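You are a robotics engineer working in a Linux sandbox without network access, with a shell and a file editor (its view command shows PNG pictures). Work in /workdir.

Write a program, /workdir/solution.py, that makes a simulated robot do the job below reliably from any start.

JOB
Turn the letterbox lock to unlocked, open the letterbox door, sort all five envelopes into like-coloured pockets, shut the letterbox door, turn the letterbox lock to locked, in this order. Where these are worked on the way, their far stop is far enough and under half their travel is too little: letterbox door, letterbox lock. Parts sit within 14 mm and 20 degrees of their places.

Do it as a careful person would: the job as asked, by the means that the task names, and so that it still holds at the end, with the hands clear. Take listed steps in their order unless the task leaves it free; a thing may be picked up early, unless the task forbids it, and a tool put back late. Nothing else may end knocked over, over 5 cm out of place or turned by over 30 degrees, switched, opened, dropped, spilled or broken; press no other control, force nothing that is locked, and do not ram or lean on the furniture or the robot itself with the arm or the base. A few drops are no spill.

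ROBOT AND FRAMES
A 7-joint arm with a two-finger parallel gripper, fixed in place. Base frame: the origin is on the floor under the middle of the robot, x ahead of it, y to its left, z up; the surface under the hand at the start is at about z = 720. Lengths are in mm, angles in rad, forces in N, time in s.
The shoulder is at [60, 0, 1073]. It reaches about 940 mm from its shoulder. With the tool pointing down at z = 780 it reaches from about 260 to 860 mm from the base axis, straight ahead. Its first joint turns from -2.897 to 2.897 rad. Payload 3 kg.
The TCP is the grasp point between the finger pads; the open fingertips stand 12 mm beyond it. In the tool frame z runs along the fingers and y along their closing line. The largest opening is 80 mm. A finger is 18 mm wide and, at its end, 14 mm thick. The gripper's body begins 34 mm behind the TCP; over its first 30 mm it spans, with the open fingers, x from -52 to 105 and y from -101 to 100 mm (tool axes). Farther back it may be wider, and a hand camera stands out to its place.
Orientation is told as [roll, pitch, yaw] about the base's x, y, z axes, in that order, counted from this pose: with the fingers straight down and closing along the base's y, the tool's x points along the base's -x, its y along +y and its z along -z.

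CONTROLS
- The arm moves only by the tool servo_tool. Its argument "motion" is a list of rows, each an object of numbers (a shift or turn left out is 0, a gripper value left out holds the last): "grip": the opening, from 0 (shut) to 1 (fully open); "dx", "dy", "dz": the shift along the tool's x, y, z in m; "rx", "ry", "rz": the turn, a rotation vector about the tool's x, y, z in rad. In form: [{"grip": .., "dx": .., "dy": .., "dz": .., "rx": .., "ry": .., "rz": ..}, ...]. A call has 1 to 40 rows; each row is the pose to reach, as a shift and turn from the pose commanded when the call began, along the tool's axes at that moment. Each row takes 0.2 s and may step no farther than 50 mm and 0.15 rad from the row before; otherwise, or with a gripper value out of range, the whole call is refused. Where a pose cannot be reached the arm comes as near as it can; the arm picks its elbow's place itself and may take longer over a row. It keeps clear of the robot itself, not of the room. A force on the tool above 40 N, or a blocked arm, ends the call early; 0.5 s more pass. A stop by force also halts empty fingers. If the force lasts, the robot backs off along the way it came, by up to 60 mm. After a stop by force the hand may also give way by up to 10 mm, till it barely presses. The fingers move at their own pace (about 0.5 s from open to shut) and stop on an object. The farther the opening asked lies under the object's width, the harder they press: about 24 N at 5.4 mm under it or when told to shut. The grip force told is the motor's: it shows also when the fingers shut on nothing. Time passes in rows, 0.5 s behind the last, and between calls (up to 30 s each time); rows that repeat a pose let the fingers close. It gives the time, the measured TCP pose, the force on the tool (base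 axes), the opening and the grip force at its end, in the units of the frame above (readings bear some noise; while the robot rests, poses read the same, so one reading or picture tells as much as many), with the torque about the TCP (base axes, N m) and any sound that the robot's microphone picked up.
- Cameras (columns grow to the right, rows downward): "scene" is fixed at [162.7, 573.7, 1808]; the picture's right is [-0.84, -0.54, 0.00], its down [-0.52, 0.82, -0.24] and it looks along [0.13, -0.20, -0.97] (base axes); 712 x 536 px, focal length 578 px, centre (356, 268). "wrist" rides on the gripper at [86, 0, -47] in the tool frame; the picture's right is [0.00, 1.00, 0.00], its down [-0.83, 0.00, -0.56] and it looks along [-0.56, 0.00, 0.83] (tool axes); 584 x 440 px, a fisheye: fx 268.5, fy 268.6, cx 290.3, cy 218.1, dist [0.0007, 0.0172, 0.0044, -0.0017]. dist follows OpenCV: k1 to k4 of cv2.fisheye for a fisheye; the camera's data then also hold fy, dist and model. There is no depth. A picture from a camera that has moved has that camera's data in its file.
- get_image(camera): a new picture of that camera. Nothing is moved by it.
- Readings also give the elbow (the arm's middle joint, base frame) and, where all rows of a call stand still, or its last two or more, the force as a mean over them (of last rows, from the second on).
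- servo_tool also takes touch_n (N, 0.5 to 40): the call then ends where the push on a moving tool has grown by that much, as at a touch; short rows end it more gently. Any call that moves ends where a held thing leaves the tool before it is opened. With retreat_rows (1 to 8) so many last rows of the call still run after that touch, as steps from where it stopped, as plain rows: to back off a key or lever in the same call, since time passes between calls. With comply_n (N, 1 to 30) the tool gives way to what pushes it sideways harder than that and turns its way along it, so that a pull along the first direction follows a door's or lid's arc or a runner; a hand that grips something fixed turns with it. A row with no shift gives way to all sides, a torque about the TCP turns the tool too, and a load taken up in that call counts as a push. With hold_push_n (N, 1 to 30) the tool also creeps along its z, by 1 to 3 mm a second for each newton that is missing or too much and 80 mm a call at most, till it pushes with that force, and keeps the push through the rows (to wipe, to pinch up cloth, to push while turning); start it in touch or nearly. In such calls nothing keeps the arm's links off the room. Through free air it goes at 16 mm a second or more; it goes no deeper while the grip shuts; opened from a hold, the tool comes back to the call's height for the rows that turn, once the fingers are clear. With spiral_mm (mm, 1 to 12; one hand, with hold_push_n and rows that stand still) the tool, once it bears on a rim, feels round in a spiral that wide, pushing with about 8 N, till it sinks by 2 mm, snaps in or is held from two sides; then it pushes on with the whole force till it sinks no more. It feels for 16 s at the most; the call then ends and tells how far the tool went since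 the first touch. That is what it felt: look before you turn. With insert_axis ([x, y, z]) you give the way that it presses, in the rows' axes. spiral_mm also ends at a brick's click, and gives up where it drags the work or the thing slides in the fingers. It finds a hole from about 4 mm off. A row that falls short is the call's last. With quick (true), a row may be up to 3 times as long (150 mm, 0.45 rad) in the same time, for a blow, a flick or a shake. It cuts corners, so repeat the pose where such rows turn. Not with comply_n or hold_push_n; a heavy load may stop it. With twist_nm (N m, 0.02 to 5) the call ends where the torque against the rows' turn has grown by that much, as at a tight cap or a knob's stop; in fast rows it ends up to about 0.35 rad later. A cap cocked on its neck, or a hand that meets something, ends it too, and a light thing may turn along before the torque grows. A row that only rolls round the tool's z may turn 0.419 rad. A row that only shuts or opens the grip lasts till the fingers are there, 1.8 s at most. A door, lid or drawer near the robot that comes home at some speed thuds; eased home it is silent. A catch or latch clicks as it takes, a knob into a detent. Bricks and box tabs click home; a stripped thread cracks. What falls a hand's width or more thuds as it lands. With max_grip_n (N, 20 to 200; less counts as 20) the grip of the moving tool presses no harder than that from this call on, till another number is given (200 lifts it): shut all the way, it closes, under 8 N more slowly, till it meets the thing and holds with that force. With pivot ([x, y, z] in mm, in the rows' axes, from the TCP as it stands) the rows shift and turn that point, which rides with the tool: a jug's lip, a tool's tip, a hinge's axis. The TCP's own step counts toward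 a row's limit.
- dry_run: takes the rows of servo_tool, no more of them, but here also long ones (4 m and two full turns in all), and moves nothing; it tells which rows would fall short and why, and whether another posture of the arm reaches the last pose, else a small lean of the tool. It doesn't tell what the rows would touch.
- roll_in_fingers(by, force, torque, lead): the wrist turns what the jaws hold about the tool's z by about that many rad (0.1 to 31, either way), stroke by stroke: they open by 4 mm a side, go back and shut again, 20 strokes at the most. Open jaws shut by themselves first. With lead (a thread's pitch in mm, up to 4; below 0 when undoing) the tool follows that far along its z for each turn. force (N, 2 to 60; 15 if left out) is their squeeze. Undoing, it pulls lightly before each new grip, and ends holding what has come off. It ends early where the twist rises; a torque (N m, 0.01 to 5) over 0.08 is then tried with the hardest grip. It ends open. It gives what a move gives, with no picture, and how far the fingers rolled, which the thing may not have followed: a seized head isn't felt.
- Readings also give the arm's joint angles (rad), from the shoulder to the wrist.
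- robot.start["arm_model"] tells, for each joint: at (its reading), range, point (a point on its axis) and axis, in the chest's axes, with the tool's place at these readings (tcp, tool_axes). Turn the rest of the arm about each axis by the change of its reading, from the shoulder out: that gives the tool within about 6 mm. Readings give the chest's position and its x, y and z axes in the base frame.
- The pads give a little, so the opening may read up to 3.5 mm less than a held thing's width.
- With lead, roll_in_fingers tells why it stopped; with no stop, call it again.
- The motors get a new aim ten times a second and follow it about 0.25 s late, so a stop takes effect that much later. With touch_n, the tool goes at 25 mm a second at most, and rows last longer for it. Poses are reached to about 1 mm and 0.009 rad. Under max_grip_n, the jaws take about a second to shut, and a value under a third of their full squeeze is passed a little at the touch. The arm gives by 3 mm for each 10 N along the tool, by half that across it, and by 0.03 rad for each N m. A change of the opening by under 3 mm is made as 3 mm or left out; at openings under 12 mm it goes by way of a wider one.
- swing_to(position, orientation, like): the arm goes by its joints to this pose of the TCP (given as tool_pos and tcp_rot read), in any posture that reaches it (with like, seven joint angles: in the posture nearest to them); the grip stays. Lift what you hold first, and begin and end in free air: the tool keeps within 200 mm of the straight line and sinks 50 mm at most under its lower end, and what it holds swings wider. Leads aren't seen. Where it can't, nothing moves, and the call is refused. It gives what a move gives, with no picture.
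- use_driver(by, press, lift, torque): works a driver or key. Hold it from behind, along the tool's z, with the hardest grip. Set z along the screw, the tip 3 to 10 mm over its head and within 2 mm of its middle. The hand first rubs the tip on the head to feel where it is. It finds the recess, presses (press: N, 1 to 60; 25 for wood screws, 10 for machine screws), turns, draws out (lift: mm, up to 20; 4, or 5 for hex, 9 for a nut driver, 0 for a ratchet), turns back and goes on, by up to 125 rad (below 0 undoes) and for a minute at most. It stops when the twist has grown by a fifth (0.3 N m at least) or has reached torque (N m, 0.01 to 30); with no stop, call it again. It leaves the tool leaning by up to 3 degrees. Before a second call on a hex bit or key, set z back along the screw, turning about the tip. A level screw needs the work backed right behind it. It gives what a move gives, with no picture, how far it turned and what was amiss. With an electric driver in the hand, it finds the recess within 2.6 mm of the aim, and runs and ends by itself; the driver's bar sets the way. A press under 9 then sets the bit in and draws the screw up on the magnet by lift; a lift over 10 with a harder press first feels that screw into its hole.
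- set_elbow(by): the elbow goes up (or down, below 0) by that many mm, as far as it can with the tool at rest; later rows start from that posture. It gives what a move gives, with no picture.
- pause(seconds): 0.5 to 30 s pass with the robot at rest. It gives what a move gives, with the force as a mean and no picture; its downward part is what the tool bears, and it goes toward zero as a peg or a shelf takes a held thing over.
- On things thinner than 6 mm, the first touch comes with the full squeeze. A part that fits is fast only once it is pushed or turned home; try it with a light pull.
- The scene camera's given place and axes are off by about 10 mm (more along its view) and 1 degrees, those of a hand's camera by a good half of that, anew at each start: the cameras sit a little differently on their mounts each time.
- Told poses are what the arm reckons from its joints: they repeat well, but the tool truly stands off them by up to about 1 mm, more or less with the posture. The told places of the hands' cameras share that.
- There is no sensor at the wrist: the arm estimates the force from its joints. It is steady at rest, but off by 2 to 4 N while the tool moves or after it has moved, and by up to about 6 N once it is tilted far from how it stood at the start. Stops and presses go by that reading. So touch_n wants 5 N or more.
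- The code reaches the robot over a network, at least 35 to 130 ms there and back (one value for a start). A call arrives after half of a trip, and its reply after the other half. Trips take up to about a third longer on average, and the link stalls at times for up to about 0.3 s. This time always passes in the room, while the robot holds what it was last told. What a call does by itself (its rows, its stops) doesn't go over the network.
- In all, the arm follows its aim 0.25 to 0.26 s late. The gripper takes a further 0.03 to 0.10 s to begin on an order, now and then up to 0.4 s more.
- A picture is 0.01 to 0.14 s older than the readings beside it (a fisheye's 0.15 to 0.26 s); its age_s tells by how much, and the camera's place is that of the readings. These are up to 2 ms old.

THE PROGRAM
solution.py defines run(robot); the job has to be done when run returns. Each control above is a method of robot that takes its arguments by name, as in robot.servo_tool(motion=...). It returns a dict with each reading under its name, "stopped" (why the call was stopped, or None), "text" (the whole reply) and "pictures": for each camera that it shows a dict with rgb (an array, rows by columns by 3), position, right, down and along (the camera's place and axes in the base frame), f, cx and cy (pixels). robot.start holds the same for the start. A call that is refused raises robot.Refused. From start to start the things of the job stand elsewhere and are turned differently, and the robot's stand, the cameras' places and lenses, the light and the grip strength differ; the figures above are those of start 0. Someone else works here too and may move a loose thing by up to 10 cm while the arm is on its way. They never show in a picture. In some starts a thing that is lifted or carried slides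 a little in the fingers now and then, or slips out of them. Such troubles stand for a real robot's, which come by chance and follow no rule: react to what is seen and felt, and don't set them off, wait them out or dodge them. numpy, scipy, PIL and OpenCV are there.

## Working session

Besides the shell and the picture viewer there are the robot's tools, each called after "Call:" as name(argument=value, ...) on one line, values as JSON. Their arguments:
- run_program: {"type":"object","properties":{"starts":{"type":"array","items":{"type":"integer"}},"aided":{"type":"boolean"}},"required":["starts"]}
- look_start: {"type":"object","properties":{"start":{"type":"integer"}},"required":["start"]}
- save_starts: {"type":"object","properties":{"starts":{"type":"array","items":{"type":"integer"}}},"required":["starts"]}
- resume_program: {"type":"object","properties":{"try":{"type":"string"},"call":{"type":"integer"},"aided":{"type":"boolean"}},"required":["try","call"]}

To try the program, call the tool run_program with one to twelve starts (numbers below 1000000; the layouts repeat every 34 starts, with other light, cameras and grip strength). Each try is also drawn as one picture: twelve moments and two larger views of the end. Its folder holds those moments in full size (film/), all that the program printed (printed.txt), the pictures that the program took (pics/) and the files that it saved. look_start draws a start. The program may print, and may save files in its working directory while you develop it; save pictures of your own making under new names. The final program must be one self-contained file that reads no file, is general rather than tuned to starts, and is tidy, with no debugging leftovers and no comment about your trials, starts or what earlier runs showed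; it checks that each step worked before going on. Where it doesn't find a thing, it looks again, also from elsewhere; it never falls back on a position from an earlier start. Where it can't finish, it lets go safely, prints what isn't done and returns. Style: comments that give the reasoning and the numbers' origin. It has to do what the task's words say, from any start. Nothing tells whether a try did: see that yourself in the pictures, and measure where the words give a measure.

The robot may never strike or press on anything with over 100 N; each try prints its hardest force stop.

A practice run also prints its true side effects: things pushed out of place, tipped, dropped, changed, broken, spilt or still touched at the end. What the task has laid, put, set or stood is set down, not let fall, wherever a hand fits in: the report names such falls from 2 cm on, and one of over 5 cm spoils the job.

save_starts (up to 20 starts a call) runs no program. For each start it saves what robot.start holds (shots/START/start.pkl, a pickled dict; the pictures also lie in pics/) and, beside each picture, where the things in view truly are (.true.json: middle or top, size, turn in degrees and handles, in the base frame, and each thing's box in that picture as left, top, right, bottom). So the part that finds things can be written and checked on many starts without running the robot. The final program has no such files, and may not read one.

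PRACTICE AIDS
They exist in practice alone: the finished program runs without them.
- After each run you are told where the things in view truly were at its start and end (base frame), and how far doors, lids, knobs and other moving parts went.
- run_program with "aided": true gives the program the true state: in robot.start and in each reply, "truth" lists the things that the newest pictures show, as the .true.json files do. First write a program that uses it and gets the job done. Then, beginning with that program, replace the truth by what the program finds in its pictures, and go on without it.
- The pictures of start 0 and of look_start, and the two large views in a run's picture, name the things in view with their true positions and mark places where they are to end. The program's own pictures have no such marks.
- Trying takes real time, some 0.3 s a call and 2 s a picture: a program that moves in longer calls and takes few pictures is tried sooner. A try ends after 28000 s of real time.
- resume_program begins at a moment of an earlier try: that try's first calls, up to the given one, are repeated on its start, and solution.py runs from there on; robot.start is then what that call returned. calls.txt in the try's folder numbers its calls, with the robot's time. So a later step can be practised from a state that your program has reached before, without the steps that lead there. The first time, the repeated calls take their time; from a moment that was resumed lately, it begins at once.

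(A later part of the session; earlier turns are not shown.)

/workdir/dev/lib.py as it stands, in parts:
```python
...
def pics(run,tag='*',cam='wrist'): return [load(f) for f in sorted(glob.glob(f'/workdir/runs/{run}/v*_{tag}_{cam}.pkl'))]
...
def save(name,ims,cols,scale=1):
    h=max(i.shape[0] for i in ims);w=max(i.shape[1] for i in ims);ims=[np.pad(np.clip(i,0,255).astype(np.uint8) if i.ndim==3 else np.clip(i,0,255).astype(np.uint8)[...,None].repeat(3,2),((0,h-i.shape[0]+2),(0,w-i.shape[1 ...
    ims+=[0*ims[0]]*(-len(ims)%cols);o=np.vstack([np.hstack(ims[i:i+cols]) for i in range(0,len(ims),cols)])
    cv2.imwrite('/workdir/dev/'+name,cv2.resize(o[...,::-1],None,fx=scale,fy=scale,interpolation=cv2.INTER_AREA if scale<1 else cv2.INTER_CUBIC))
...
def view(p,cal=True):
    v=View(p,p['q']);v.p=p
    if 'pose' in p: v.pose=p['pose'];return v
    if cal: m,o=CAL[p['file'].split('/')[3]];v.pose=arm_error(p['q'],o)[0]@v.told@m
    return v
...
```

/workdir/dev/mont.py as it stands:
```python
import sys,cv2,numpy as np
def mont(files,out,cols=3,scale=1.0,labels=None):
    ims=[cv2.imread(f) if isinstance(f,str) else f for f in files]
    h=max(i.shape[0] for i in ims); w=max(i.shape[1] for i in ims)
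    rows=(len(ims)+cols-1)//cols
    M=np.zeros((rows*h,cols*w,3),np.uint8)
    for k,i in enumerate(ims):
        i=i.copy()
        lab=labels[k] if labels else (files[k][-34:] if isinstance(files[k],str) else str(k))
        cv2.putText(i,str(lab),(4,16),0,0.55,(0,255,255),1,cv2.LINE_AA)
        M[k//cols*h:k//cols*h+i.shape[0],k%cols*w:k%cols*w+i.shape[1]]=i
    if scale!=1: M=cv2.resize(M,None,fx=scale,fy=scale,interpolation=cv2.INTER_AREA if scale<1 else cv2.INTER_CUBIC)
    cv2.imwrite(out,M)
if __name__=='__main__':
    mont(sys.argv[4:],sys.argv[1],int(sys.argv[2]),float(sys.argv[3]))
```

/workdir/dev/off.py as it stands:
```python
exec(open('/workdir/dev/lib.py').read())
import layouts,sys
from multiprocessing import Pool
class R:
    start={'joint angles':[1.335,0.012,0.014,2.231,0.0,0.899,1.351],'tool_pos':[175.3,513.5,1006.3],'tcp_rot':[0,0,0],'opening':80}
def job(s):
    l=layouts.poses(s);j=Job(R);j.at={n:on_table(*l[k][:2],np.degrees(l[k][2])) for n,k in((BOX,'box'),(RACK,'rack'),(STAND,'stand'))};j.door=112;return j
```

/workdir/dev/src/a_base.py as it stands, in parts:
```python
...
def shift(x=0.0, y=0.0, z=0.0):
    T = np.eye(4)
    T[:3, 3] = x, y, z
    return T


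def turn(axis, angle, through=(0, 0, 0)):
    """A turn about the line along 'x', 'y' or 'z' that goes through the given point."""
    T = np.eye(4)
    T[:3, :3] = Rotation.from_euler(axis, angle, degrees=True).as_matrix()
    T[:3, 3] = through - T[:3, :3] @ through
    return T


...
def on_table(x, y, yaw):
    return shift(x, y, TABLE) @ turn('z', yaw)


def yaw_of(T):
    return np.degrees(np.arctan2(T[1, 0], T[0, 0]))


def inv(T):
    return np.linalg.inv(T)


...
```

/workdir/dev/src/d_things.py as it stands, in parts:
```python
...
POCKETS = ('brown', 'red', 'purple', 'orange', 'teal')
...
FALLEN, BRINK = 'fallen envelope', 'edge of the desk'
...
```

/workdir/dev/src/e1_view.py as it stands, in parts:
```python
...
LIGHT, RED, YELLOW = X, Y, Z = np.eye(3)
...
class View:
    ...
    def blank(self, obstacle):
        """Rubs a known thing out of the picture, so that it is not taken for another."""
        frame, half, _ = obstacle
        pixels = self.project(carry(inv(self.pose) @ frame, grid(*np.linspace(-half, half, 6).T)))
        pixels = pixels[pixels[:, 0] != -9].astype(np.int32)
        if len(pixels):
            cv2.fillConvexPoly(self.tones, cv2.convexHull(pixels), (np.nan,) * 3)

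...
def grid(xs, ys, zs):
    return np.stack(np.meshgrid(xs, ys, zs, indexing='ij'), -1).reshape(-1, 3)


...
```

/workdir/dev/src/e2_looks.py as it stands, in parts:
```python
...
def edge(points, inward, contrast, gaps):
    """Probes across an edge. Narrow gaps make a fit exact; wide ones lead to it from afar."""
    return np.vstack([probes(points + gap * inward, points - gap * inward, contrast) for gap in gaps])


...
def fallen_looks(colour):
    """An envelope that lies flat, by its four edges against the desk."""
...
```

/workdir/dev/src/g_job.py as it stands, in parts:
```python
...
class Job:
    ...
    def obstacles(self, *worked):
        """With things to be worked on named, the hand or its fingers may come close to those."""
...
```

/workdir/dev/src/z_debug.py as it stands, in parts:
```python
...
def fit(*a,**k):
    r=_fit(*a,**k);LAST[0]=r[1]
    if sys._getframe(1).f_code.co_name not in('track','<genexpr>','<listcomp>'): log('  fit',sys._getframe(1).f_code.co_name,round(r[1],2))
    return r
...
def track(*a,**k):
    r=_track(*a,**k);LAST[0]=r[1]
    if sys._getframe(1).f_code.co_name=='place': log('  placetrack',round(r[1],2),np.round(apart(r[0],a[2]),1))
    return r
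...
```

Call:
run_program(starts=[54,56,57,60,62,66], aided=true)

```text
start 54: the program ran to its end; ended at 860 s after 532 calls; force stops 0; side effects: none; picture: runs/057_start54/film.png
truly, at the start (base frame, mm): letterbox door middle [300.0, 661.0, 858.0], turned to 0.0 degrees (shut 0.0, open 112.0); sorting rack middle [523.0, 487.0, 776.0], turned -113.0 degrees; red envelope middle [450.0, 260.0, 781.0], turned -43.0 degrees; purple envelope middle [406.0, 214.0, 781.0], turned -43.0 degrees; orange envelope middle [472.0, 283.0, 781.0], turned -43.0 degrees; teal envelope middle [428.0, 237.0, 781.0], turned -43.0 degrees; black key middle [328.0, 608.0, 863.0], turned 36.0 degrees; letterbox middle [337.0, 687.0, 866.0], turned -54.0 degrees; letter stand middle [437.0, 246.0, 738.0], turned -43.0 degrees
truly, at the end (base frame, mm): letterbox lock middle [344.0, 615.0, 863.0], turned to 0.9 degrees (shut 0.0, open 90.0); letterbox door middle [299.0, 665.0, 858.0], turned to 0.1 degrees (shut 0.0, open 112.0); sorting rack middle [523.0, 487.0, 776.0], turned -113.0 degrees; brown envelope middle [364.0, 459.0, 738.0], turned -103.0 degrees; red envelope middle [498.0, 497.0, 796.0], turned -113.0 degrees; purple envelope middle [529.0, 488.0, 806.0], turned -113.0 degrees; orange envelope middle [556.0, 471.0, 816.0], turned -113.0 degrees; teal envelope middle [480.0, 249.0, 757.0], turned -61.0 degrees; black key middle [327.0, 612.0, 863.0], turned 36.0 degrees; letterbox middle [335.0, 691.0, 866.0], turned -54.0 degrees
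truly, parts that move: letterbox door turns from 0 (shut) to 112 (open) degrees: 0 at the start, 0 to 112 on the way, 0.1 at the end; letterbox lock turns from 0 (shut) to 90 (open) degrees: 0 at the start, 0 to 88.8 on the way, 0.9 at the end
Not done: sort the teal envelope (it was lost on the way).
Not done: sort the brown envelope (it has fallen where it can not be slid to the edge of the desk).

start 56: the program ran to its end; ended at 699 s after 432 calls; force stops 0; side effects: none; picture: runs/057_start56/film.png
truly, at the start (base frame, mm): letterbox door middle [395.0, 610.0, 858.0], turned to 0.0 degrees (shut 0.0, open 112.0); sorting rack middle [636.0, 482.0, 776.0], turned 78.0 degrees; brown envelope middle [422.0, 656.0, 832.0], turned -112.0 degrees; red envelope middle [505.0, 275.0, 781.0], turned -40.0 degrees; purple envelope middle [464.0, 226.0, 781.0], turned -40.0 degrees; orange envelope middle [525.0, 299.0, 781.0], turned -40.0 degrees; teal envelope middle [484.0, 250.0, 781.0], turned -40.0 degrees; black key middle [447.0, 580.0, 863.0], turned 68.0 degrees; letterbox middle [412.0, 651.0, 866.0], turned -22.0 degrees
truly, at the end (base frame, mm): letterbox lock middle [461.0, 596.0, 863.0], turned to 2.9 degrees (shut 0.0, open 90.0); letterbox door middle [396.0, 613.0, 858.0], turned to 0.0 degrees (shut 0.0, open 112.0); sorting rack middle [636.0, 482.0, 776.0], turned 78.0 degrees; brown envelope middle [318.0, 326.0, 743.0], turned -26.0 degrees; red envelope middle [662.0, 473.0, 796.0], turned -102.0 degrees; purple envelope middle [631.0, 485.0, 806.0], turned -102.0 degrees; orange envelope middle [600.0, 493.0, 816.0], turned -102.0 degrees; teal envelope middle [569.0, 498.0, 826.0], turned -102.0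 degrees; black key middle [448.0, 584.0, 863.0], turned 68.0 degrees; letterbox middle [412.0, 655.0, 866.0], turned -21.0 degrees; letter stand middle [493.0, 260.0, 738.0], turned -40.0 degrees
truly, parts that move: letterbox door turns from 0 (shut) to 112 (open) degrees: 0 at the start, 0 to 112 on the way, 0 at the end; letterbox lock turns from 0 (shut) to 90 (open) degrees: 0 at the start, 0 to 87 on the way, 2.9 at the end
Not done: sort the brown envelope (it has fallen where it can not be slid to the edge of the desk).

start 57: the program ran to its end; ended at 925 s after 566 calls; force stops 0; side effects: none; picture: runs/057_start57/film.png
truly, at the start (base frame, mm): letterbox lock middle [428.0, 635.0, 863.0], turned to 0.0 degrees (shut 0.0, open 90.0); letterbox door middle [376.0, 677.0, 858.0], turned to 0.0 degrees (shut 0.0, open 112.0); sorting rack middle [658.0, 499.0, 776.0], turned -162.0 degrees; red envelope middle [409.0, 354.0, 781.0], turned -44.0 degrees; purple envelope middle [364.0, 309.0, 781.0], turned -44.0 degrees; orange envelope middle [431.0, 377.0, 781.0], turned -44.0 degrees; teal envelope middle [387.0, 332.0, 781.0], turned -44.0 degrees; letter stand middle [395.0, 341.0, 738.0], turned -44.0 degrees; black key middle [411.0, 629.0, 863.0], turned 45.0 degrees; letterbox middle [407.0, 709.0, 866.0], turned -45.0 degrees
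truly, at the end (base frame, mm): letterbox lock middle [433.0, 636.0, 863.0], turned to 1.8 degrees (shut 0.0, open 90.0); letterbox door middle [379.0, 677.0, 858.0], turned to 0.2 degrees (shut 0.0, open 112.0); sorting rack middle [658.0, 499.0, 776.0], turned -162.0 degrees; brown envelope middle [439.0, 504.0, 785.0], turned -3.0 degrees; red envelope middle [652.0, 515.0, 796.0], turned -162.0 degrees; purple envelope middle [665.0, 486.0, 806.0], turned -162.0 degrees; orange envelope middle [673.0, 455.0, 816.0], turned -162.0 degrees; teal envelope middle [687.0, 426.0, 826.0], turned -162.0 degrees; black key middle [416.0, 630.0, 863.0], turned 46.0 degrees; letterbox middle [410.0, 710.0, 866.0], turned -43.0 degrees; letter stand middle [396.0, 341.0, 738.0], turned -44.0 degrees
truly, parts that move: letterbox lock turns from 0 (shut) to 90 (open) degrees: 0 at the start, 0 to 88.2 on the way, 1.8 at the end; letterbox door turns from 0 (shut) to 112 (open) degrees: 0 at the start, 0 to 112 on the way, 0.2 at the end
Not done: sort the brown envelope (it was lost on the way).

start 60: the program ran to its end; ended at 854 s after 521 calls; force stops 0; side effects: none; picture: runs/057_start60/film.png
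truly, at the start (base frame, mm): letterbox door middle [368.0, 686.0, 858.0], turned to 0.0 degrees (shut 0.0, open 112.0); sorting rack middle [651.0, 493.0, 776.0], turned 130.0 degrees; red envelope middle [585.0, 274.0, 781.0], turned -48.0 degrees; purple envelope middle [538.0, 231.0, 781.0], turned -48.0 degrees; orange envelope middle [609.0, 296.0, 781.0], turned -48.0 degrees; teal envelope middle [561.0, 252.0, 781.0], turned -48.0 degrees; black key middle [381.0, 628.0, 863.0], turned 20.0 degrees; letterbox middle [410.0, 702.0, 866.0], turned -70.0 degrees
truly, at the end (base frame, mm): letterbox lock middle [402.0, 629.0, 863.0], turned to 0.2 degrees (shut 0.0, open 90.0); letterbox door middle [370.0, 688.0, 858.0], turned to 0.0 degrees (shut 0.0, open 112.0); sorting rack middle [651.0, 493.0, 776.0], turned 130.0 degrees; brown envelope middle [159.0, 524.0, 720.0], turned 34.0 degrees; red envelope middle [664.0, 505.0, 796.0], turned -50.0 degrees; purple envelope middle [640.0, 484.0, 806.0], turned 130.0 degrees; orange envelope middle [618.0, 460.0, 817.0], turned 130.0 degrees; teal envelope middle [545.0, 304.0, 811.0], turned -139.0 degrees; black key middle [384.0, 630.0, 863.0], turned 23.0 degrees; letterbox middle [411.0, 705.0, 866.0], turned -68.0 degrees
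truly, parts that move: letterbox door turns from 0 (shut) to 112 (open) degrees: 0 at the start, 0 to 112 on the way, 0 at the end; letterbox lock turns from 0 (shut) to 90 (open) degrees: 0 at the start, 0 to 89.8 on the way, 0.2 at the end
Not done: sort the teal envelope (it was lost on the way).
Not done: sort the brown envelope (it was lost on the way).

start 62: the program ran to its end; ended at 850 s after 529 calls; force stops 0; side effects: none; picture: runs/057_start62/film.png
truly, at the start (base frame, mm): letterbox lock middle [442.0, 455.0, 863.0], turned to 0.0 degrees (shut 0.0, open 90.0); letterbox door middle [392.0, 500.0, 858.0], turned to 0.0 degrees (shut 0.0, open 112.0); sorting rack middle [680.0, 372.0, 776.0], turned 142.0 degrees; red envelope middle [493.0, 196.0, 781.0], turned -63.0 degrees; purple envelope middle [436.0, 167.0, 781.0], turned -63.0 degrees; orange envelope middle [522.0, 211.0, 781.0], turned -63.0 degrees; teal envelope middle [465.0, 182.0, 781.0], turned -63.0 degrees; letter stand middle [476.0, 188.0, 738.0], turned -63.0 degrees; black key middle [425.0, 450.0, 863.0], turned 42.0 degrees; letterbox middle [425.0, 530.0, 866.0], turned -48.0 degrees; rubber stamp middle [778.0, 121.0, 759.0], turned -57.0 degrees
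truly, at the end (base frame, mm): letterbox lock middle [440.0, 462.0, 863.0], turned to 0.0 degrees (shut 0.0, open 90.0); letterbox door middle [391.0, 508.0, 858.0], turned to 0.0 degrees (shut 0.0, open 112.0); sorting rack middle [680.0, 372.0, 776.0], turned 142.0 degrees; brown envelope middle [261.0, 291.0, 720.0], turned 55.0 degrees; red envelope middle [688.0, 388.0, 796.0], turned 142.0 degrees; purple envelope middle [672.0, 360.0, 806.0], turned 142.0 degrees; orange envelope middle [647.0, 338.0, 816.0], turned 142.0 degrees; teal envelope middle [534.0, 227.0, 810.0], turned -126.0 degrees; black key middle [423.0, 458.0, 863.0], turned 41.0 degrees; letterbox middle [424.0, 538.0, 866.0], turned -49.0 degrees; letter stand middle [476.0, 188.0, 738.0], turned -63.0 degrees
truly, parts that move: letterbox lock turns from 0 (shut) to 90 (open) degrees: 0 at the start, 0 to 89.9 on the way, 0 at the end; letterbox door turns from 0 (shut) to 112 (open) degrees: 0 at the start, 0 to 112 on the way, 0 at the end
Not done: sort the teal envelope (it was lost on the way).
Not done: sort the brown envelope (the edge of the desk is not seen).

start 66: the program ran to its end; ended at 925 s after 517 calls; force stops 0; side effects: none; picture: runs/057_start66/film.png
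truly, at the start (base frame, mm): letterbox door middle [677.0, 274.0, 858.0], turned to 0.0 degrees (shut 0.0, open 112.0); sorting rack middle [697.0, -77.0, 776.0], turned 162.0 degrees; red envelope middle [437.0, -80.0, 781.0], turned -66.0 degrees; purple envelope middle [379.0, -106.0, 781.0], turned -66.0 degrees; orange envelope middle [466.0, -67.0, 781.0], turned -66.0 degrees; teal envelope middle [408.0, -93.0, 781.0], turned -66.0 degrees; letter stand middle [419.0, -88.0, 738.0], turned -66.0 degrees; rubber stamp middle [585.0, -315.0, 759.0], turned -102.0 degrees
truly, at the end (base frame, mm): letterbox lock middle [659.0, 210.0, 863.0], turned to 1.5 degrees (shut 0.0, open 90.0); letterbox door middle [679.0, 274.0, 858.0], turned to 0.0 degrees (shut 0.0, open 112.0); sorting rack middle [697.0, -77.0, 776.0], turned 162.0 degrees; brown envelope middle [718.0, -21.0, 791.0], turned -18.0 degrees; red envelope middle [698.0, -50.0, 796.0], turned 162.0 degrees; purple envelope middle [693.0, -82.0, 806.0], turned 162.0 degrees; orange envelope middle [685.0, -113.0, 816.0], turned 162.0 degrees; teal envelope middle [577.0, -234.0, 730.0], turned -169.0 degrees; black key middle [647.0, 223.0, 863.0], turned -23.0 degrees; letterbox middle [720.0, 257.0, 866.0], turned -113.0 degrees
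truly, parts that move: letterbox door turns from 0 (shut) to 112 (open) degrees: 0 at the start, 0 to 112 on the way, 0 at the end; letterbox lock turns from 0 (shut) to 90 (open) degrees: 0 at the start, 0 to 87.9 on the way, 1.5 at the end; letter scale tare button slides from 0 (shut) to 2 (open) mm: -0 at the start, -0 to -0 on the way, -0 at the end; cabinet door turns from 0 (shut) to 115 (open) degrees: 0 at the start, 0 to 0 on the way, 0 at the end
Not done: sort the teal envelope (the fingers came down on something).
```

```bash
cd /workdir/dev; for d in ../runs/057*; do echo $d; grep -E 'DROPPED|fallen|brink|drag|pick|TROUBLE|STOP' $d/log.txt | grep -v '^look' | cut -c1-150 | awk '{ if ($1=="fit") printf "%s ", $3; else print }' | uniq | head -24; echo; done | cut -c1-260 | head -90; python - <<'E'
exec(open('lib.py').read())
ims=[cv2.imread(f)[...,::-1][600:,54:586] for f in sorted(glob.glob('/workdir/runs/057*/film.png'))]
save('m1.png',ims,3,1)
E
```

```text
../runs/057_start54
STOP dl.deliver.place.move.f stopped in row 10: the force on the tool changed by as much as was asked; the commanded pose now lie [1.6, -2.4, 1.7] [52
DROPPED teal [ 506.4  285.3 1008.4] [[480.0, 249.0, 757.0], -61.0, 180]
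TROUBLE dl.deliver.place enter it slipped out of the fingers 0.7
0.48 0.47 0.48 0.34 0.45 0.47   find_fallen False err[13.8 26.5  0. ] 8.6 [[480.0, 249.0, 757.0], -61.0, 180]
TROUBLE  sort it was lost on the way 0.47
0.47 0.47 0.48 0.34 0.45 0.47   find_fallen False err[12.  25.9  0. ] 9.1 [[480.0, 249.0, 757.0], -61.0, 180]
TROUBLE  sort it was lost on the way 0.47
0.48 0.47 0.47 0.34 0.45 0.47   find_fallen False err[12.6 25.3  0. ] -171.0 [[480.0, 249.0, 757.0], -61.0, 180]
TROUBLE  sort it was lost on the way 0.47
DROPPED brown [ 340.1  385.6 1387.3] [[364.0, 459.0, 738.0], -103.0, 167]
TROUBLE dl.deliver steepen_grip it slipped out of the fingers 0.75
0.6 0.59 0.61   measure fallen envelope q0.58 moved 24.0 err[-2.5  3.8  0. ] 178.3 door 112.0
  find_fallen True err[-2.5  3.8  0. ] 178.3 [[364.0, 459.0, 738.0], -103.0, 167]
0.68   find_brink d 335.3 yaw -46.0
TROUBLE pick_up drag it has fallen where it can not be slid to the edge of the desk 0.68
0.6 0.59 0.61   measure fallen envelope q0.64 moved 26.6 err[-3.3  3.7  0. ] -179.9 door 112.0
  find_fallen True err[-3.3  3.7  0. ] -179.9 [[364.0, 459.0, 738.0], -103.0, 167]
0.68   find_brink d 334.7 yaw -46.0
TROUBLE pick_up drag it has fallen where it can not be slid to the edge of the desk 0.68
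0.6 0.59 0.6 0.6 0.51 0.62   measure fallen envelope q0.63 moved 27.1 err[-3.9  3.4  0. ] -179.8 door 112.0
  find_fallen True err[-3.9  3.4  0. ] -179.8 [[364.0, 459.0, 738.0], -103.0, 167]
0.68   find_brink d 335.4 yaw -45.9
TROUBLE pick_up drag it has fallen where it can not be slid to the edge of the desk 0.68

../runs/057_start56
DROPPED brown [ 338.9  315.3 1039. ] [[318.0, 326.0, 743.0], -26.0, 167]
TROUBLE dl.deliver steepen_grip it slipped out of the fingers 0.74
0.78   measure fallen envelope q0.61 moved 14.2 err[-0.5 -3.8  0. ] -3.0 door 112.0
  find_fallen True err[-0.5 -3.8  0. ] -3.0 [[318.0, 326.0, 743.0], -26.0, 167]
0.82   find_brink d 378.7 yaw -44.9
TROUBLE pick_up drag it has fallen where it can not be slid to the edge of the desk 0.82
0.78   measure fallen envelope q0.55 moved 10.5 err[ 2.5 -3.6  0. ] 178.1 door 112.0
  find_fallen True err[ 2.5 -3.6  0. ] 178.1 [[318.0, 326.0, 743.0], -26.0, 167]
0.82   find_brink d 378.6 yaw -44.7
TROUBLE pick_up drag it has fallen where it can not be slid to the edge of the desk 0.82
0.78   measure fallen envelope q0.61 moved 13.4 err[-1.9 -3.3  0. ] -2.3 door 112.0
  find_fallen True err[-1.9 -3.3  0. ] -2.3 [[318.0, 326.0, 743.0], -26.0, 167]
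0.82   find_brink d 378.8 yaw -44.6
TROUBLE pick_up drag it has fallen where it can not be slid to the edge of the desk 0.82

../runs/057_start57
DROPPED brown [ 343.4  510.7 1044.4] [[436.0, 507.0, 785.0], -3.0, 89]
TROUBLE dl.deliver.place enter it slipped out of the fingers 0.78
0.56 0.56 0.66 TROUBLE find_fallen.views_of measure the fallen envelope is not seen 0.34
TROUBLE find_fallen.views_of measure the fallen envelope is not seen 0.35
TROUBLE find_fallen.views_of measure the fallen envelope is not seen 0.36
0.49 0.51 0.65 TROUBLE find_fallen.views_of measure the fallen envelope is not seen 0.37
TROUBLE find_fallen.views_of measure the fallen envelope is not seen 0.36
TROUBLE find_fallen.views_of measure the fallen envelope is not seen 0.34
  find_fallen False err[ 4.8 51.8  0. ] 0.2 [[436.0, 507.0, 785.0], -3.0, 89]
TROUBLE  sort it was lost on the way 0.34
0.56 0.56 0.66 TROUBLE find_fallen.views_of measure the fallen envelope is not seen 0.37
TROUBLE find_fallen.views_of measure the fallen envelope is not seen 0.36
TROUBLE find_fallen.views_of measure the fallen envelope is not seen 0.35
0.48 0.51 0.66 TROUBLE find_fallen.views_of measure the fallen envelope is not seen 0.31
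TROUBLE find_fallen.views_of measure the fallen envelope is not seen 0.36
TROUBLE find_fallen.views_of measure the fallen envelope is not seen 0.35
  find_fallen False err[ 8.5 54.1  0. ] -178.7 [[436.0, 507.0, 785.0], -3.0, 89]
TROUBLE  sort it was lost on the way 0.35
0.56 0.57 0.66 TROUBLE find_fallen.views_of measure the fallen envelope is not seen 0.37
TROUBLE find_fallen.views_of measure the fallen envelope is not seen 0.37
TROUBLE find_fallen.views_of measure the fallen envelope is not seen 0.36
0.49 0.5 0.66 TROUBLE find_fallen.views_of measure the fallen envelope is not seen 0.37
TROUBLE find_fallen.views_of measure the fallen envelope is not seen 0.35
  find_fallen False err[ 9.6 54.   0. ] 1.6 [[436.0, 507.0, 785.0], -3.0, 89]

../runs/057_start60
DROPPED teal [550.1 309.8 992. ] [[545.0, 304.0, 811.0], -139.0, 90]
TROUBLE dl.deliver.place enter it slipped out of the fingers 0.75
0.48 0.45 0.46 0.3 0.43 0.47   find_fallen False err[-119.2  290.4    0. ] -71.9 [[545.0, 304.0, 811.0], -139.0, 90]
TROUBLE  sort it was lost on the way 0.47
0.46 0.46 0.46 0.27 0.46 0.47   find_fallen False err[-120.   289.1    0. ] 107.9 [[545.0, 304.0, 811.0], -139.0, 90]
TROUBLE  sort it was lost on the way 0.47
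0.46 0.47 0.47 0.29 0.44 0.48   find_fallen False err[-119.3  292.6    0. ] -71.7 [[545.0, 304.0, 811.0], -139.0, 90]
TROUBLE  sort it was lost on the way 0.48
DROPPED brown [ 174.7  533.  1056.9] [[159.0, 524.0, 720.0], 34.0, 180]
TROUBLE dl.deliver steepen_grip it slipped out of the fingers 0.76
0.52 0.53 0.53 0.53 0.53 0.56   find_fallen False err[ 417.9 -685.7    0. ] 94.9 [[159.0, 524.0, 720.0], 34.0, 180]
TROUBLE  sort it was lost on the way 0.56
0.52 0.54 0.55 0.51 0.51 0.55   find_fallen False err[ 416.  -685.6    0. ] 94.8 [[159.0, 524.0, 720.0], 34.0, 180]
TROUBLE  sort it was lost on the way 0.55
0.51 0.56 0.55 0.52 0.53 0.55   find_fallen False err[ 417.  -685.7    0. ] -85.4 [[159.0, 524.0, 720.0], 34.0, 180]
TROUBLE  sort it was lost on the way 0.55

../runs/057_start62
DROPPED teal [531.1 226.3 982.9] [[534.0, 227.0, 810.0], -126.0, 90]
TROUBLE dl.deliver.place enter it slipped out of the fingers 0.69
0.45 0.44 0.44 0.28 0.42 0.43   find_fallen False err[ -2.4 348.6   0. ] 95.6 [[534.0, 227.0, 810.0], -126.0, 90]
TROUBLE  sort it was lost on the way 0.43
```

View /workdir/dev/m1.png

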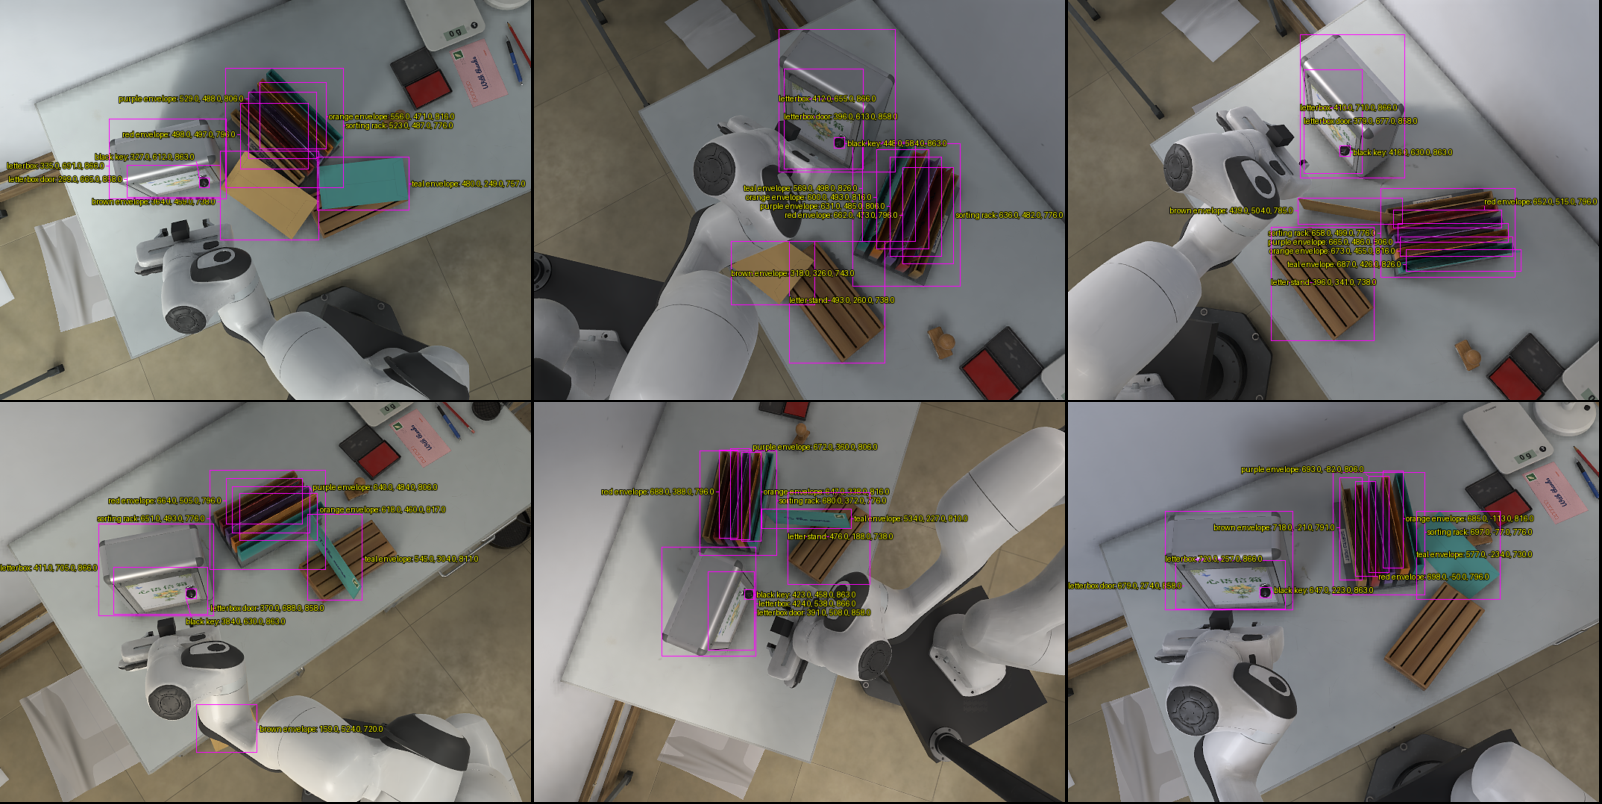

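```bash
cd /workdir/dev; for s in 62 66; do grep -E 'DROPPED|fallen|brink|drag|pick|TROUBLE|STOP' ../runs/057_start$s/log.txt | grep -v '^look' | cut -c1-170 | awk '{ if ($1=="fit") printf "%s ", $3; else print }' | uniq | grep -v 'lost on' | awk 'NR<3 || (NR>5 && NR<14)'; echo; done | cut -c1-220; python - <<'E'
exec(open('lib.py').read())
ims=[]
for s in(54,56,62,66):
    P=pics(f'057_start{s}');A=[p for p in P if 'findbrink' in p['tag']][:2]+[p for p in P if 'findfallen-viewsof' in p['tag']][:1]
    ims+=[p['rgb'] for p in A]
save('m1.png',ims,3,.75)
E
```

```text
DROPPED teal [531.1 226.3 982.9] [[534.0, 227.0, 810.0], -126.0, 90]
TROUBLE dl.deliver.place enter it slipped out of the fingers 0.69
DROPPED brown [ 325.2  237.2 1080.3] [[261.0, 291.0, 720.0], 55.0, 180]
TROUBLE dl.deliver steepen_grip it slipped out of the fingers 0.76
0.6   measure fallen envelope q0.86 moved 19.7 err[-2.8  2.6  0. ] -0.3 door 112.0
  find_fallen True err[-2.8  2.6  0. ] -0.3 [[261.0, 291.0, 720.0], 55.0, 180]
0.48 0.49 0.52 TROUBLE pick_up find_brink the edge of the desk is not seen 0.52
0.6   measure fallen envelope q0.86 moved 17.6 err[-2.9  2.1  0. ] 0.0 door 112.0
  find_fallen True err[-2.9  2.1  0. ] 0.0 [[261.0, 291.0, 720.0], 55.0, 180]
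0.49 0.48 0.51 TROUBLE pick_up find_brink the edge of the desk is not seen 0.51

STOP dl.deliver.place.move.f stopped in row 10: the force on the tool changed by as much as was asked; the commanded pose now lie [-0.2, 0.2, 3.5] [703.1, -47.6, 828.3]
DROPPED teal [ 560.3 -170.4 1121.4] [[577.0, -233.0, 739.0], -169.0, 171]
0.92   find_brink d 278.2 yaw -89.6
STOP pick_up.drag.move.f stopped in row 11: the force on the tool changed by as much as was asked; the commanded pose now lie [1.3, -0.9, 2.5] [595.2, -227.0, 753.1]
TROUBLE pick_up drag the fingers came down on something 0.92
0.4 0.78   measure fallen envelope q0.85 moved 28.2 err[-1.   1.3  0. ] 1.3 door 112.0
  find_fallen True err[-1.   1.3  0. ] 1.3 [[577.0, -233.0, 730.0], -169.0, 171]
0.92   find_brink d 278.4 yaw -89.7
STOP pick_up.drag.move.f stopped in row 11: the force on the tool changed by as much as was asked; the commanded pose now lie [1.3, -0.5, 3.9] [597.9, -230.0, 744.5]
TROUBLE pick_up drag the fingers came down on something 0.92
```

View /workdir/dev/m1.png

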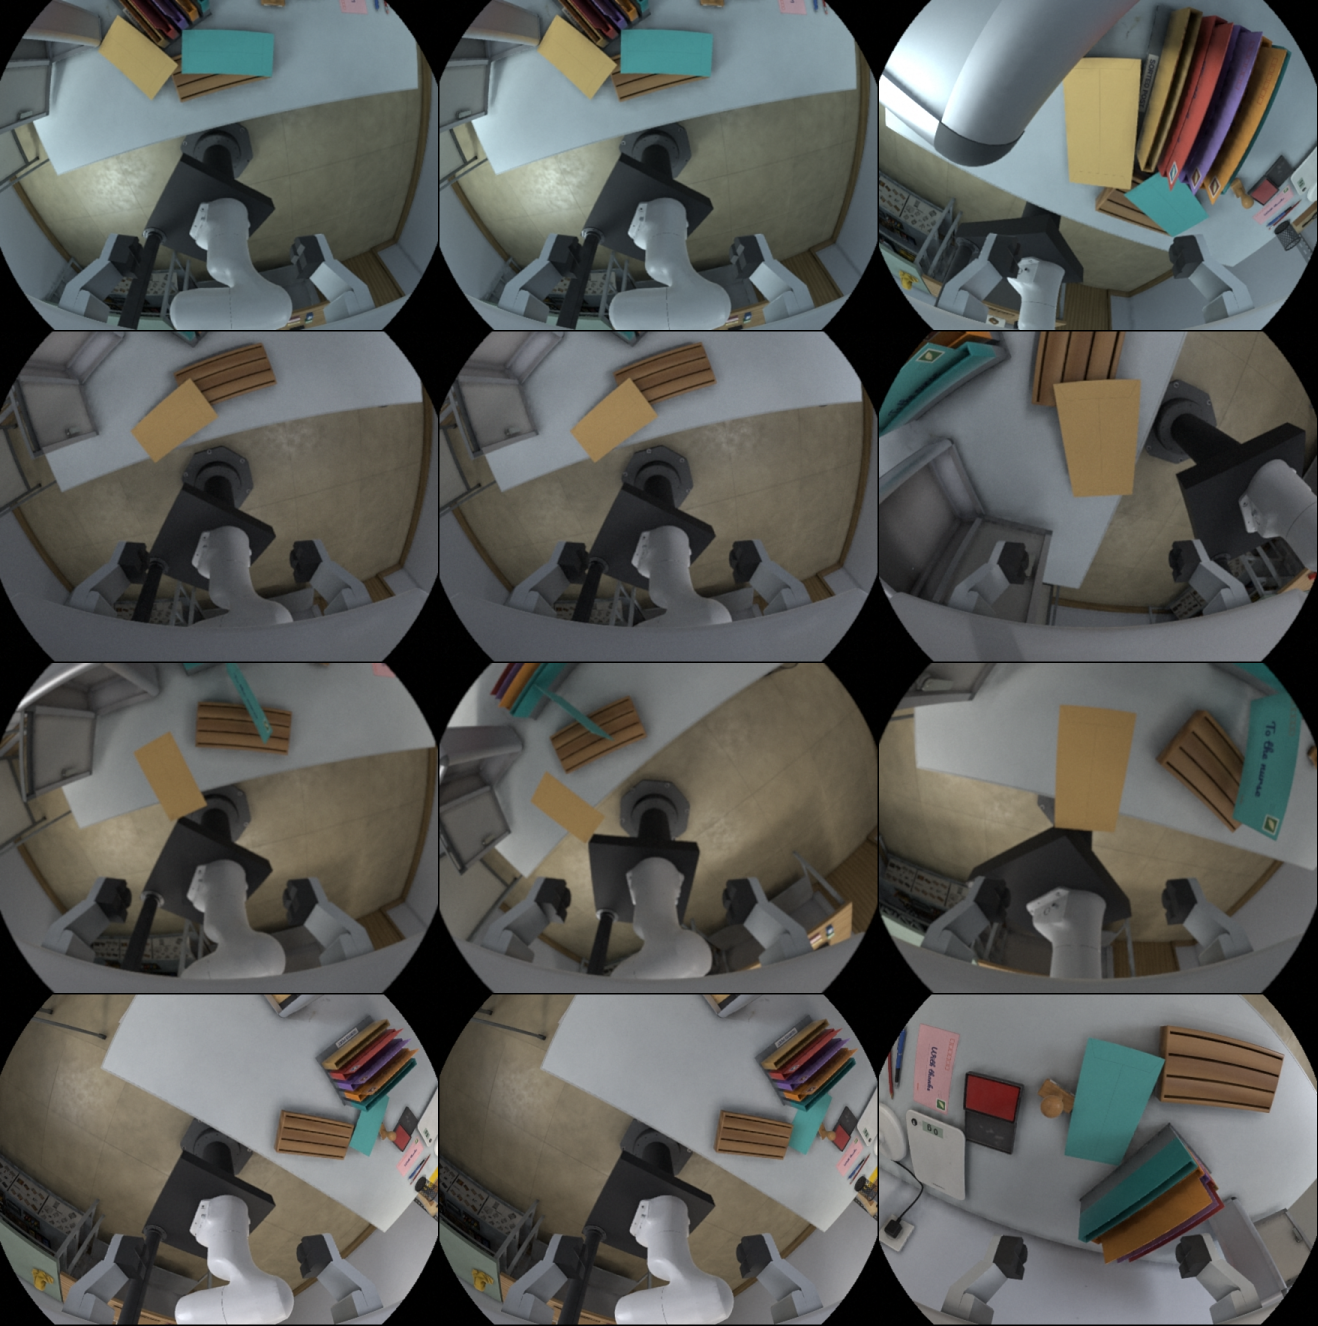

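```bash
cd /workdir/dev; cat > r3.py <<'E'
exec(open('off.py').read())
def jb(p):
    j=Job(R);j.at=dict(p['at']);j.door=p['door'];j.untaken=[];j.side=p['side'];j.in_rack=list(POCKETS[1:4]);return j
def one(s):
    P=pics(f'057_start{s}');o=f'{s}\n';seen=set()
    for p in [p for p in P if 'findbrink' in p['tag']][:3]:
        v=view(p);o+='  brink'
        for c in(0.4*LIGHT,-0.3*YELLOW):
            T,r=fit([v],edge(grid(np.arange(-300,301,25),0,0),Y,c,(2,6,18)),turn('z',-60)@on_table(0,380,0),(0,150,0,0,0,45),10000,(0,-380,0));o+=f' {r:.2f} d{-inv(T)[1,3]:.1f} {yaw_of(T):.1f} |'
        o+='\n'
    for p in P:
        if not('findfallen' in p['tag'] or 'findbrink' in p['tag']): continue
        key=(tuple(p['hand'][:3,3].round(-1)),tuple(p['hand'][:3,0].round(1)),p['truth'].get('brown envelope',{}).get('tilt',0)//5,'brown' in p['untaken'])
        if key in seen: continue
        seen.add(key);c='teal' if 'brown' in p['untaken'] else 'brown';t=p['truth'][c+' envelope'];v=view(p)
        if 'viewsof' in p['tag']:
            T,r=track([v],fallen_looks(c),p['at'][FALLEN]);T,r2=fit([v],fallen_looks(c)[1],T@shift(z=18),(20,20,20,20,20,6),20000)
            o+=f"  near {c} {r:.2f} {r2:.2f} err {T[:3,3]-t['centre']} tilt {np.degrees(np.arccos(T[2,2])):.0f} true {180-t['tilt']}\n"
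        else:
            for th in jb(p).obstacles()[1:]: v.blank(th)
            T,r=fit([v],fallen_looks(c)[0],on_table(450,300,0),(450,600,0,0,0,90),150000);o+=f"  {p['tag'][4:9]} {c[0]} {r:.2f}/{np.linalg.norm(T[:2,3]-t['centre'][:2]):.0f}"
    return o
for o in Pool(2).map(one,(54,56,57,60,62,66)): print(o)
E
time OMP_NUM_THREADS=1 python r3.py
```

```text
54
  brink 0.67 d334.9 -45.9 | 0.51 d332.7 -44.8 |
  brink 0.66 d334.6 -45.8 | 0.50 d332.1 -44.7 |
  brink 0.67 d335.2 -45.8 | 0.50 d332.4 -45.2 |
  falle t 0.48/33  falle t 0.47/23  falle t 0.48/23  falle t 0.34/34  falle t 0.45/26  falle t 0.47/30  falle b 0.60/15  falle b 0.59/25  falle b 0.60/20  near brown 0.58 0.78 err [ 1.3  3.2 10.9] tilt 20 true 13
  up-fi b 0.67/8  near brown 0.64 0.80 err [ 4.9  3.3 -6.7] tilt 10 true 13
  falle b 0.60/17  falle b 0.51/456  falle b 0.60/20
56
  brink 0.78 d378.8 -44.9 | 0.51 d377.6 -44.9 |
  brink 0.78 d378.7 -44.8 | 0.51 d377.5 -44.6 |
  brink 0.78 d378.8 -44.6 | 0.51 d377.5 -44.4 |
  falle b 0.78/10  near brown 0.61 0.76 err [ 0.8 -1.2  2. ] tilt 12 true 13
  up-fi b 0.78/3  near brown 0.55 0.75 err [-0.7 -0.5  9.5] tilt 14 true 13

57
  falle b 0.56/51  falle b 0.56/75  falle b 0.66/52  near brown 0.34 0.47 err [-16.7 -55.3 -42.9] tilt 11 true 91
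  near brown 0.35 0.40 err [130.4  39.7 -63.8] tilt 20 true 91
  near brown 0.36 0.37 err [  3.7  58.6 -32.6] tilt 14 true 91
  falle b 0.57/555  falle b 0.51/485  falle b 0.65/52  near brown 0.37 0.44 err [-19.6 -54.2 -44. ] tilt 12 true 91
  near brown 0.36 0.41 err [120.1  40.9 -65.4] tilt 18 true 91
  near brown 0.34 0.38 err [ -1.5  56.6 -42.3] tilt 23 true 91
  near brown 0.35 0.38 err [  0.9  58.8 -38.4] tilt 18 true 91
  near brown 0.31 0.50 err [154.   14.2 -28.8] tilt 19 true 91
  near brown 0.36 0.43 err [120.1  39.1 -64.5] tilt 20 true 91
  near brown 0.37 0.46 err [ -4.9 -49.5 -59.6] tilt 21 true 91
  near brown 0.35 0.36 err [  4.8  58.7 -27.9] tilt 19 true 91

60
  falle t 0.48/314  falle t 0.45/308  falle t 0.46/312  falle t 0.35/707  falle t 0.43/304  falle t 0.47/314  falle b 0.94/11  falle b 0.53/797  falle b 0.94/2  falle b 0.95/8  falle b 0.53/754  falle b 0.54/11
62
  brink 0.46 d333.2 -45.9 | 0.49 d329.6 -45.6 |
  brink 0.46 d334.6 -45.8 | 0.61 d330.0 -45.3 |
  brink 0.49 d333.9 -45.7 | 0.61 d329.9 -45.2 |
  falle t 0.45/83  falle t 0.44/350  falle t 0.44/352  falle t 0.40/744  falle t 0.42/351  falle t 0.43/348  falle b 0.60/8  near brown 0.86 0.89 err [-1.4  0.1  1.7] tilt 7 true 0
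  up-fi b 0.96/4  up-fi b 0.95/5  up-fi b 0.96/2
66
  brink 0.89 d278.0 -89.7 | 0.55 d278.8 -90.2 |
  brink 0.90 d278.2 -89.7 | 0.56 d278.9 -90.2 |
  brink 0.91 d278.2 -89.8 | 0.55 d279.2 -90.4 |
  falle t 0.40/876  falle t 0.83/15  near teal 0.76 0.92 err [-1.2  0.4  1.9] tilt 11 true 9
  up-fi t 0.65/21  near teal 0.85 0.93 err [-1.4 -0.3 -0.6] tilt 10 true 9
  near teal 0.84 0.92 err [-1.3 -0.  -1.8] tilt 9 true 9
  falle b 0.96/3  near brown 0.93 0.93 err [-0.1  0.5 -2. ] tilt 1 true 0
  up-fi b 0.96/5
real	0m26.450s
user	0m45.373s
sys	0m1.138s
```

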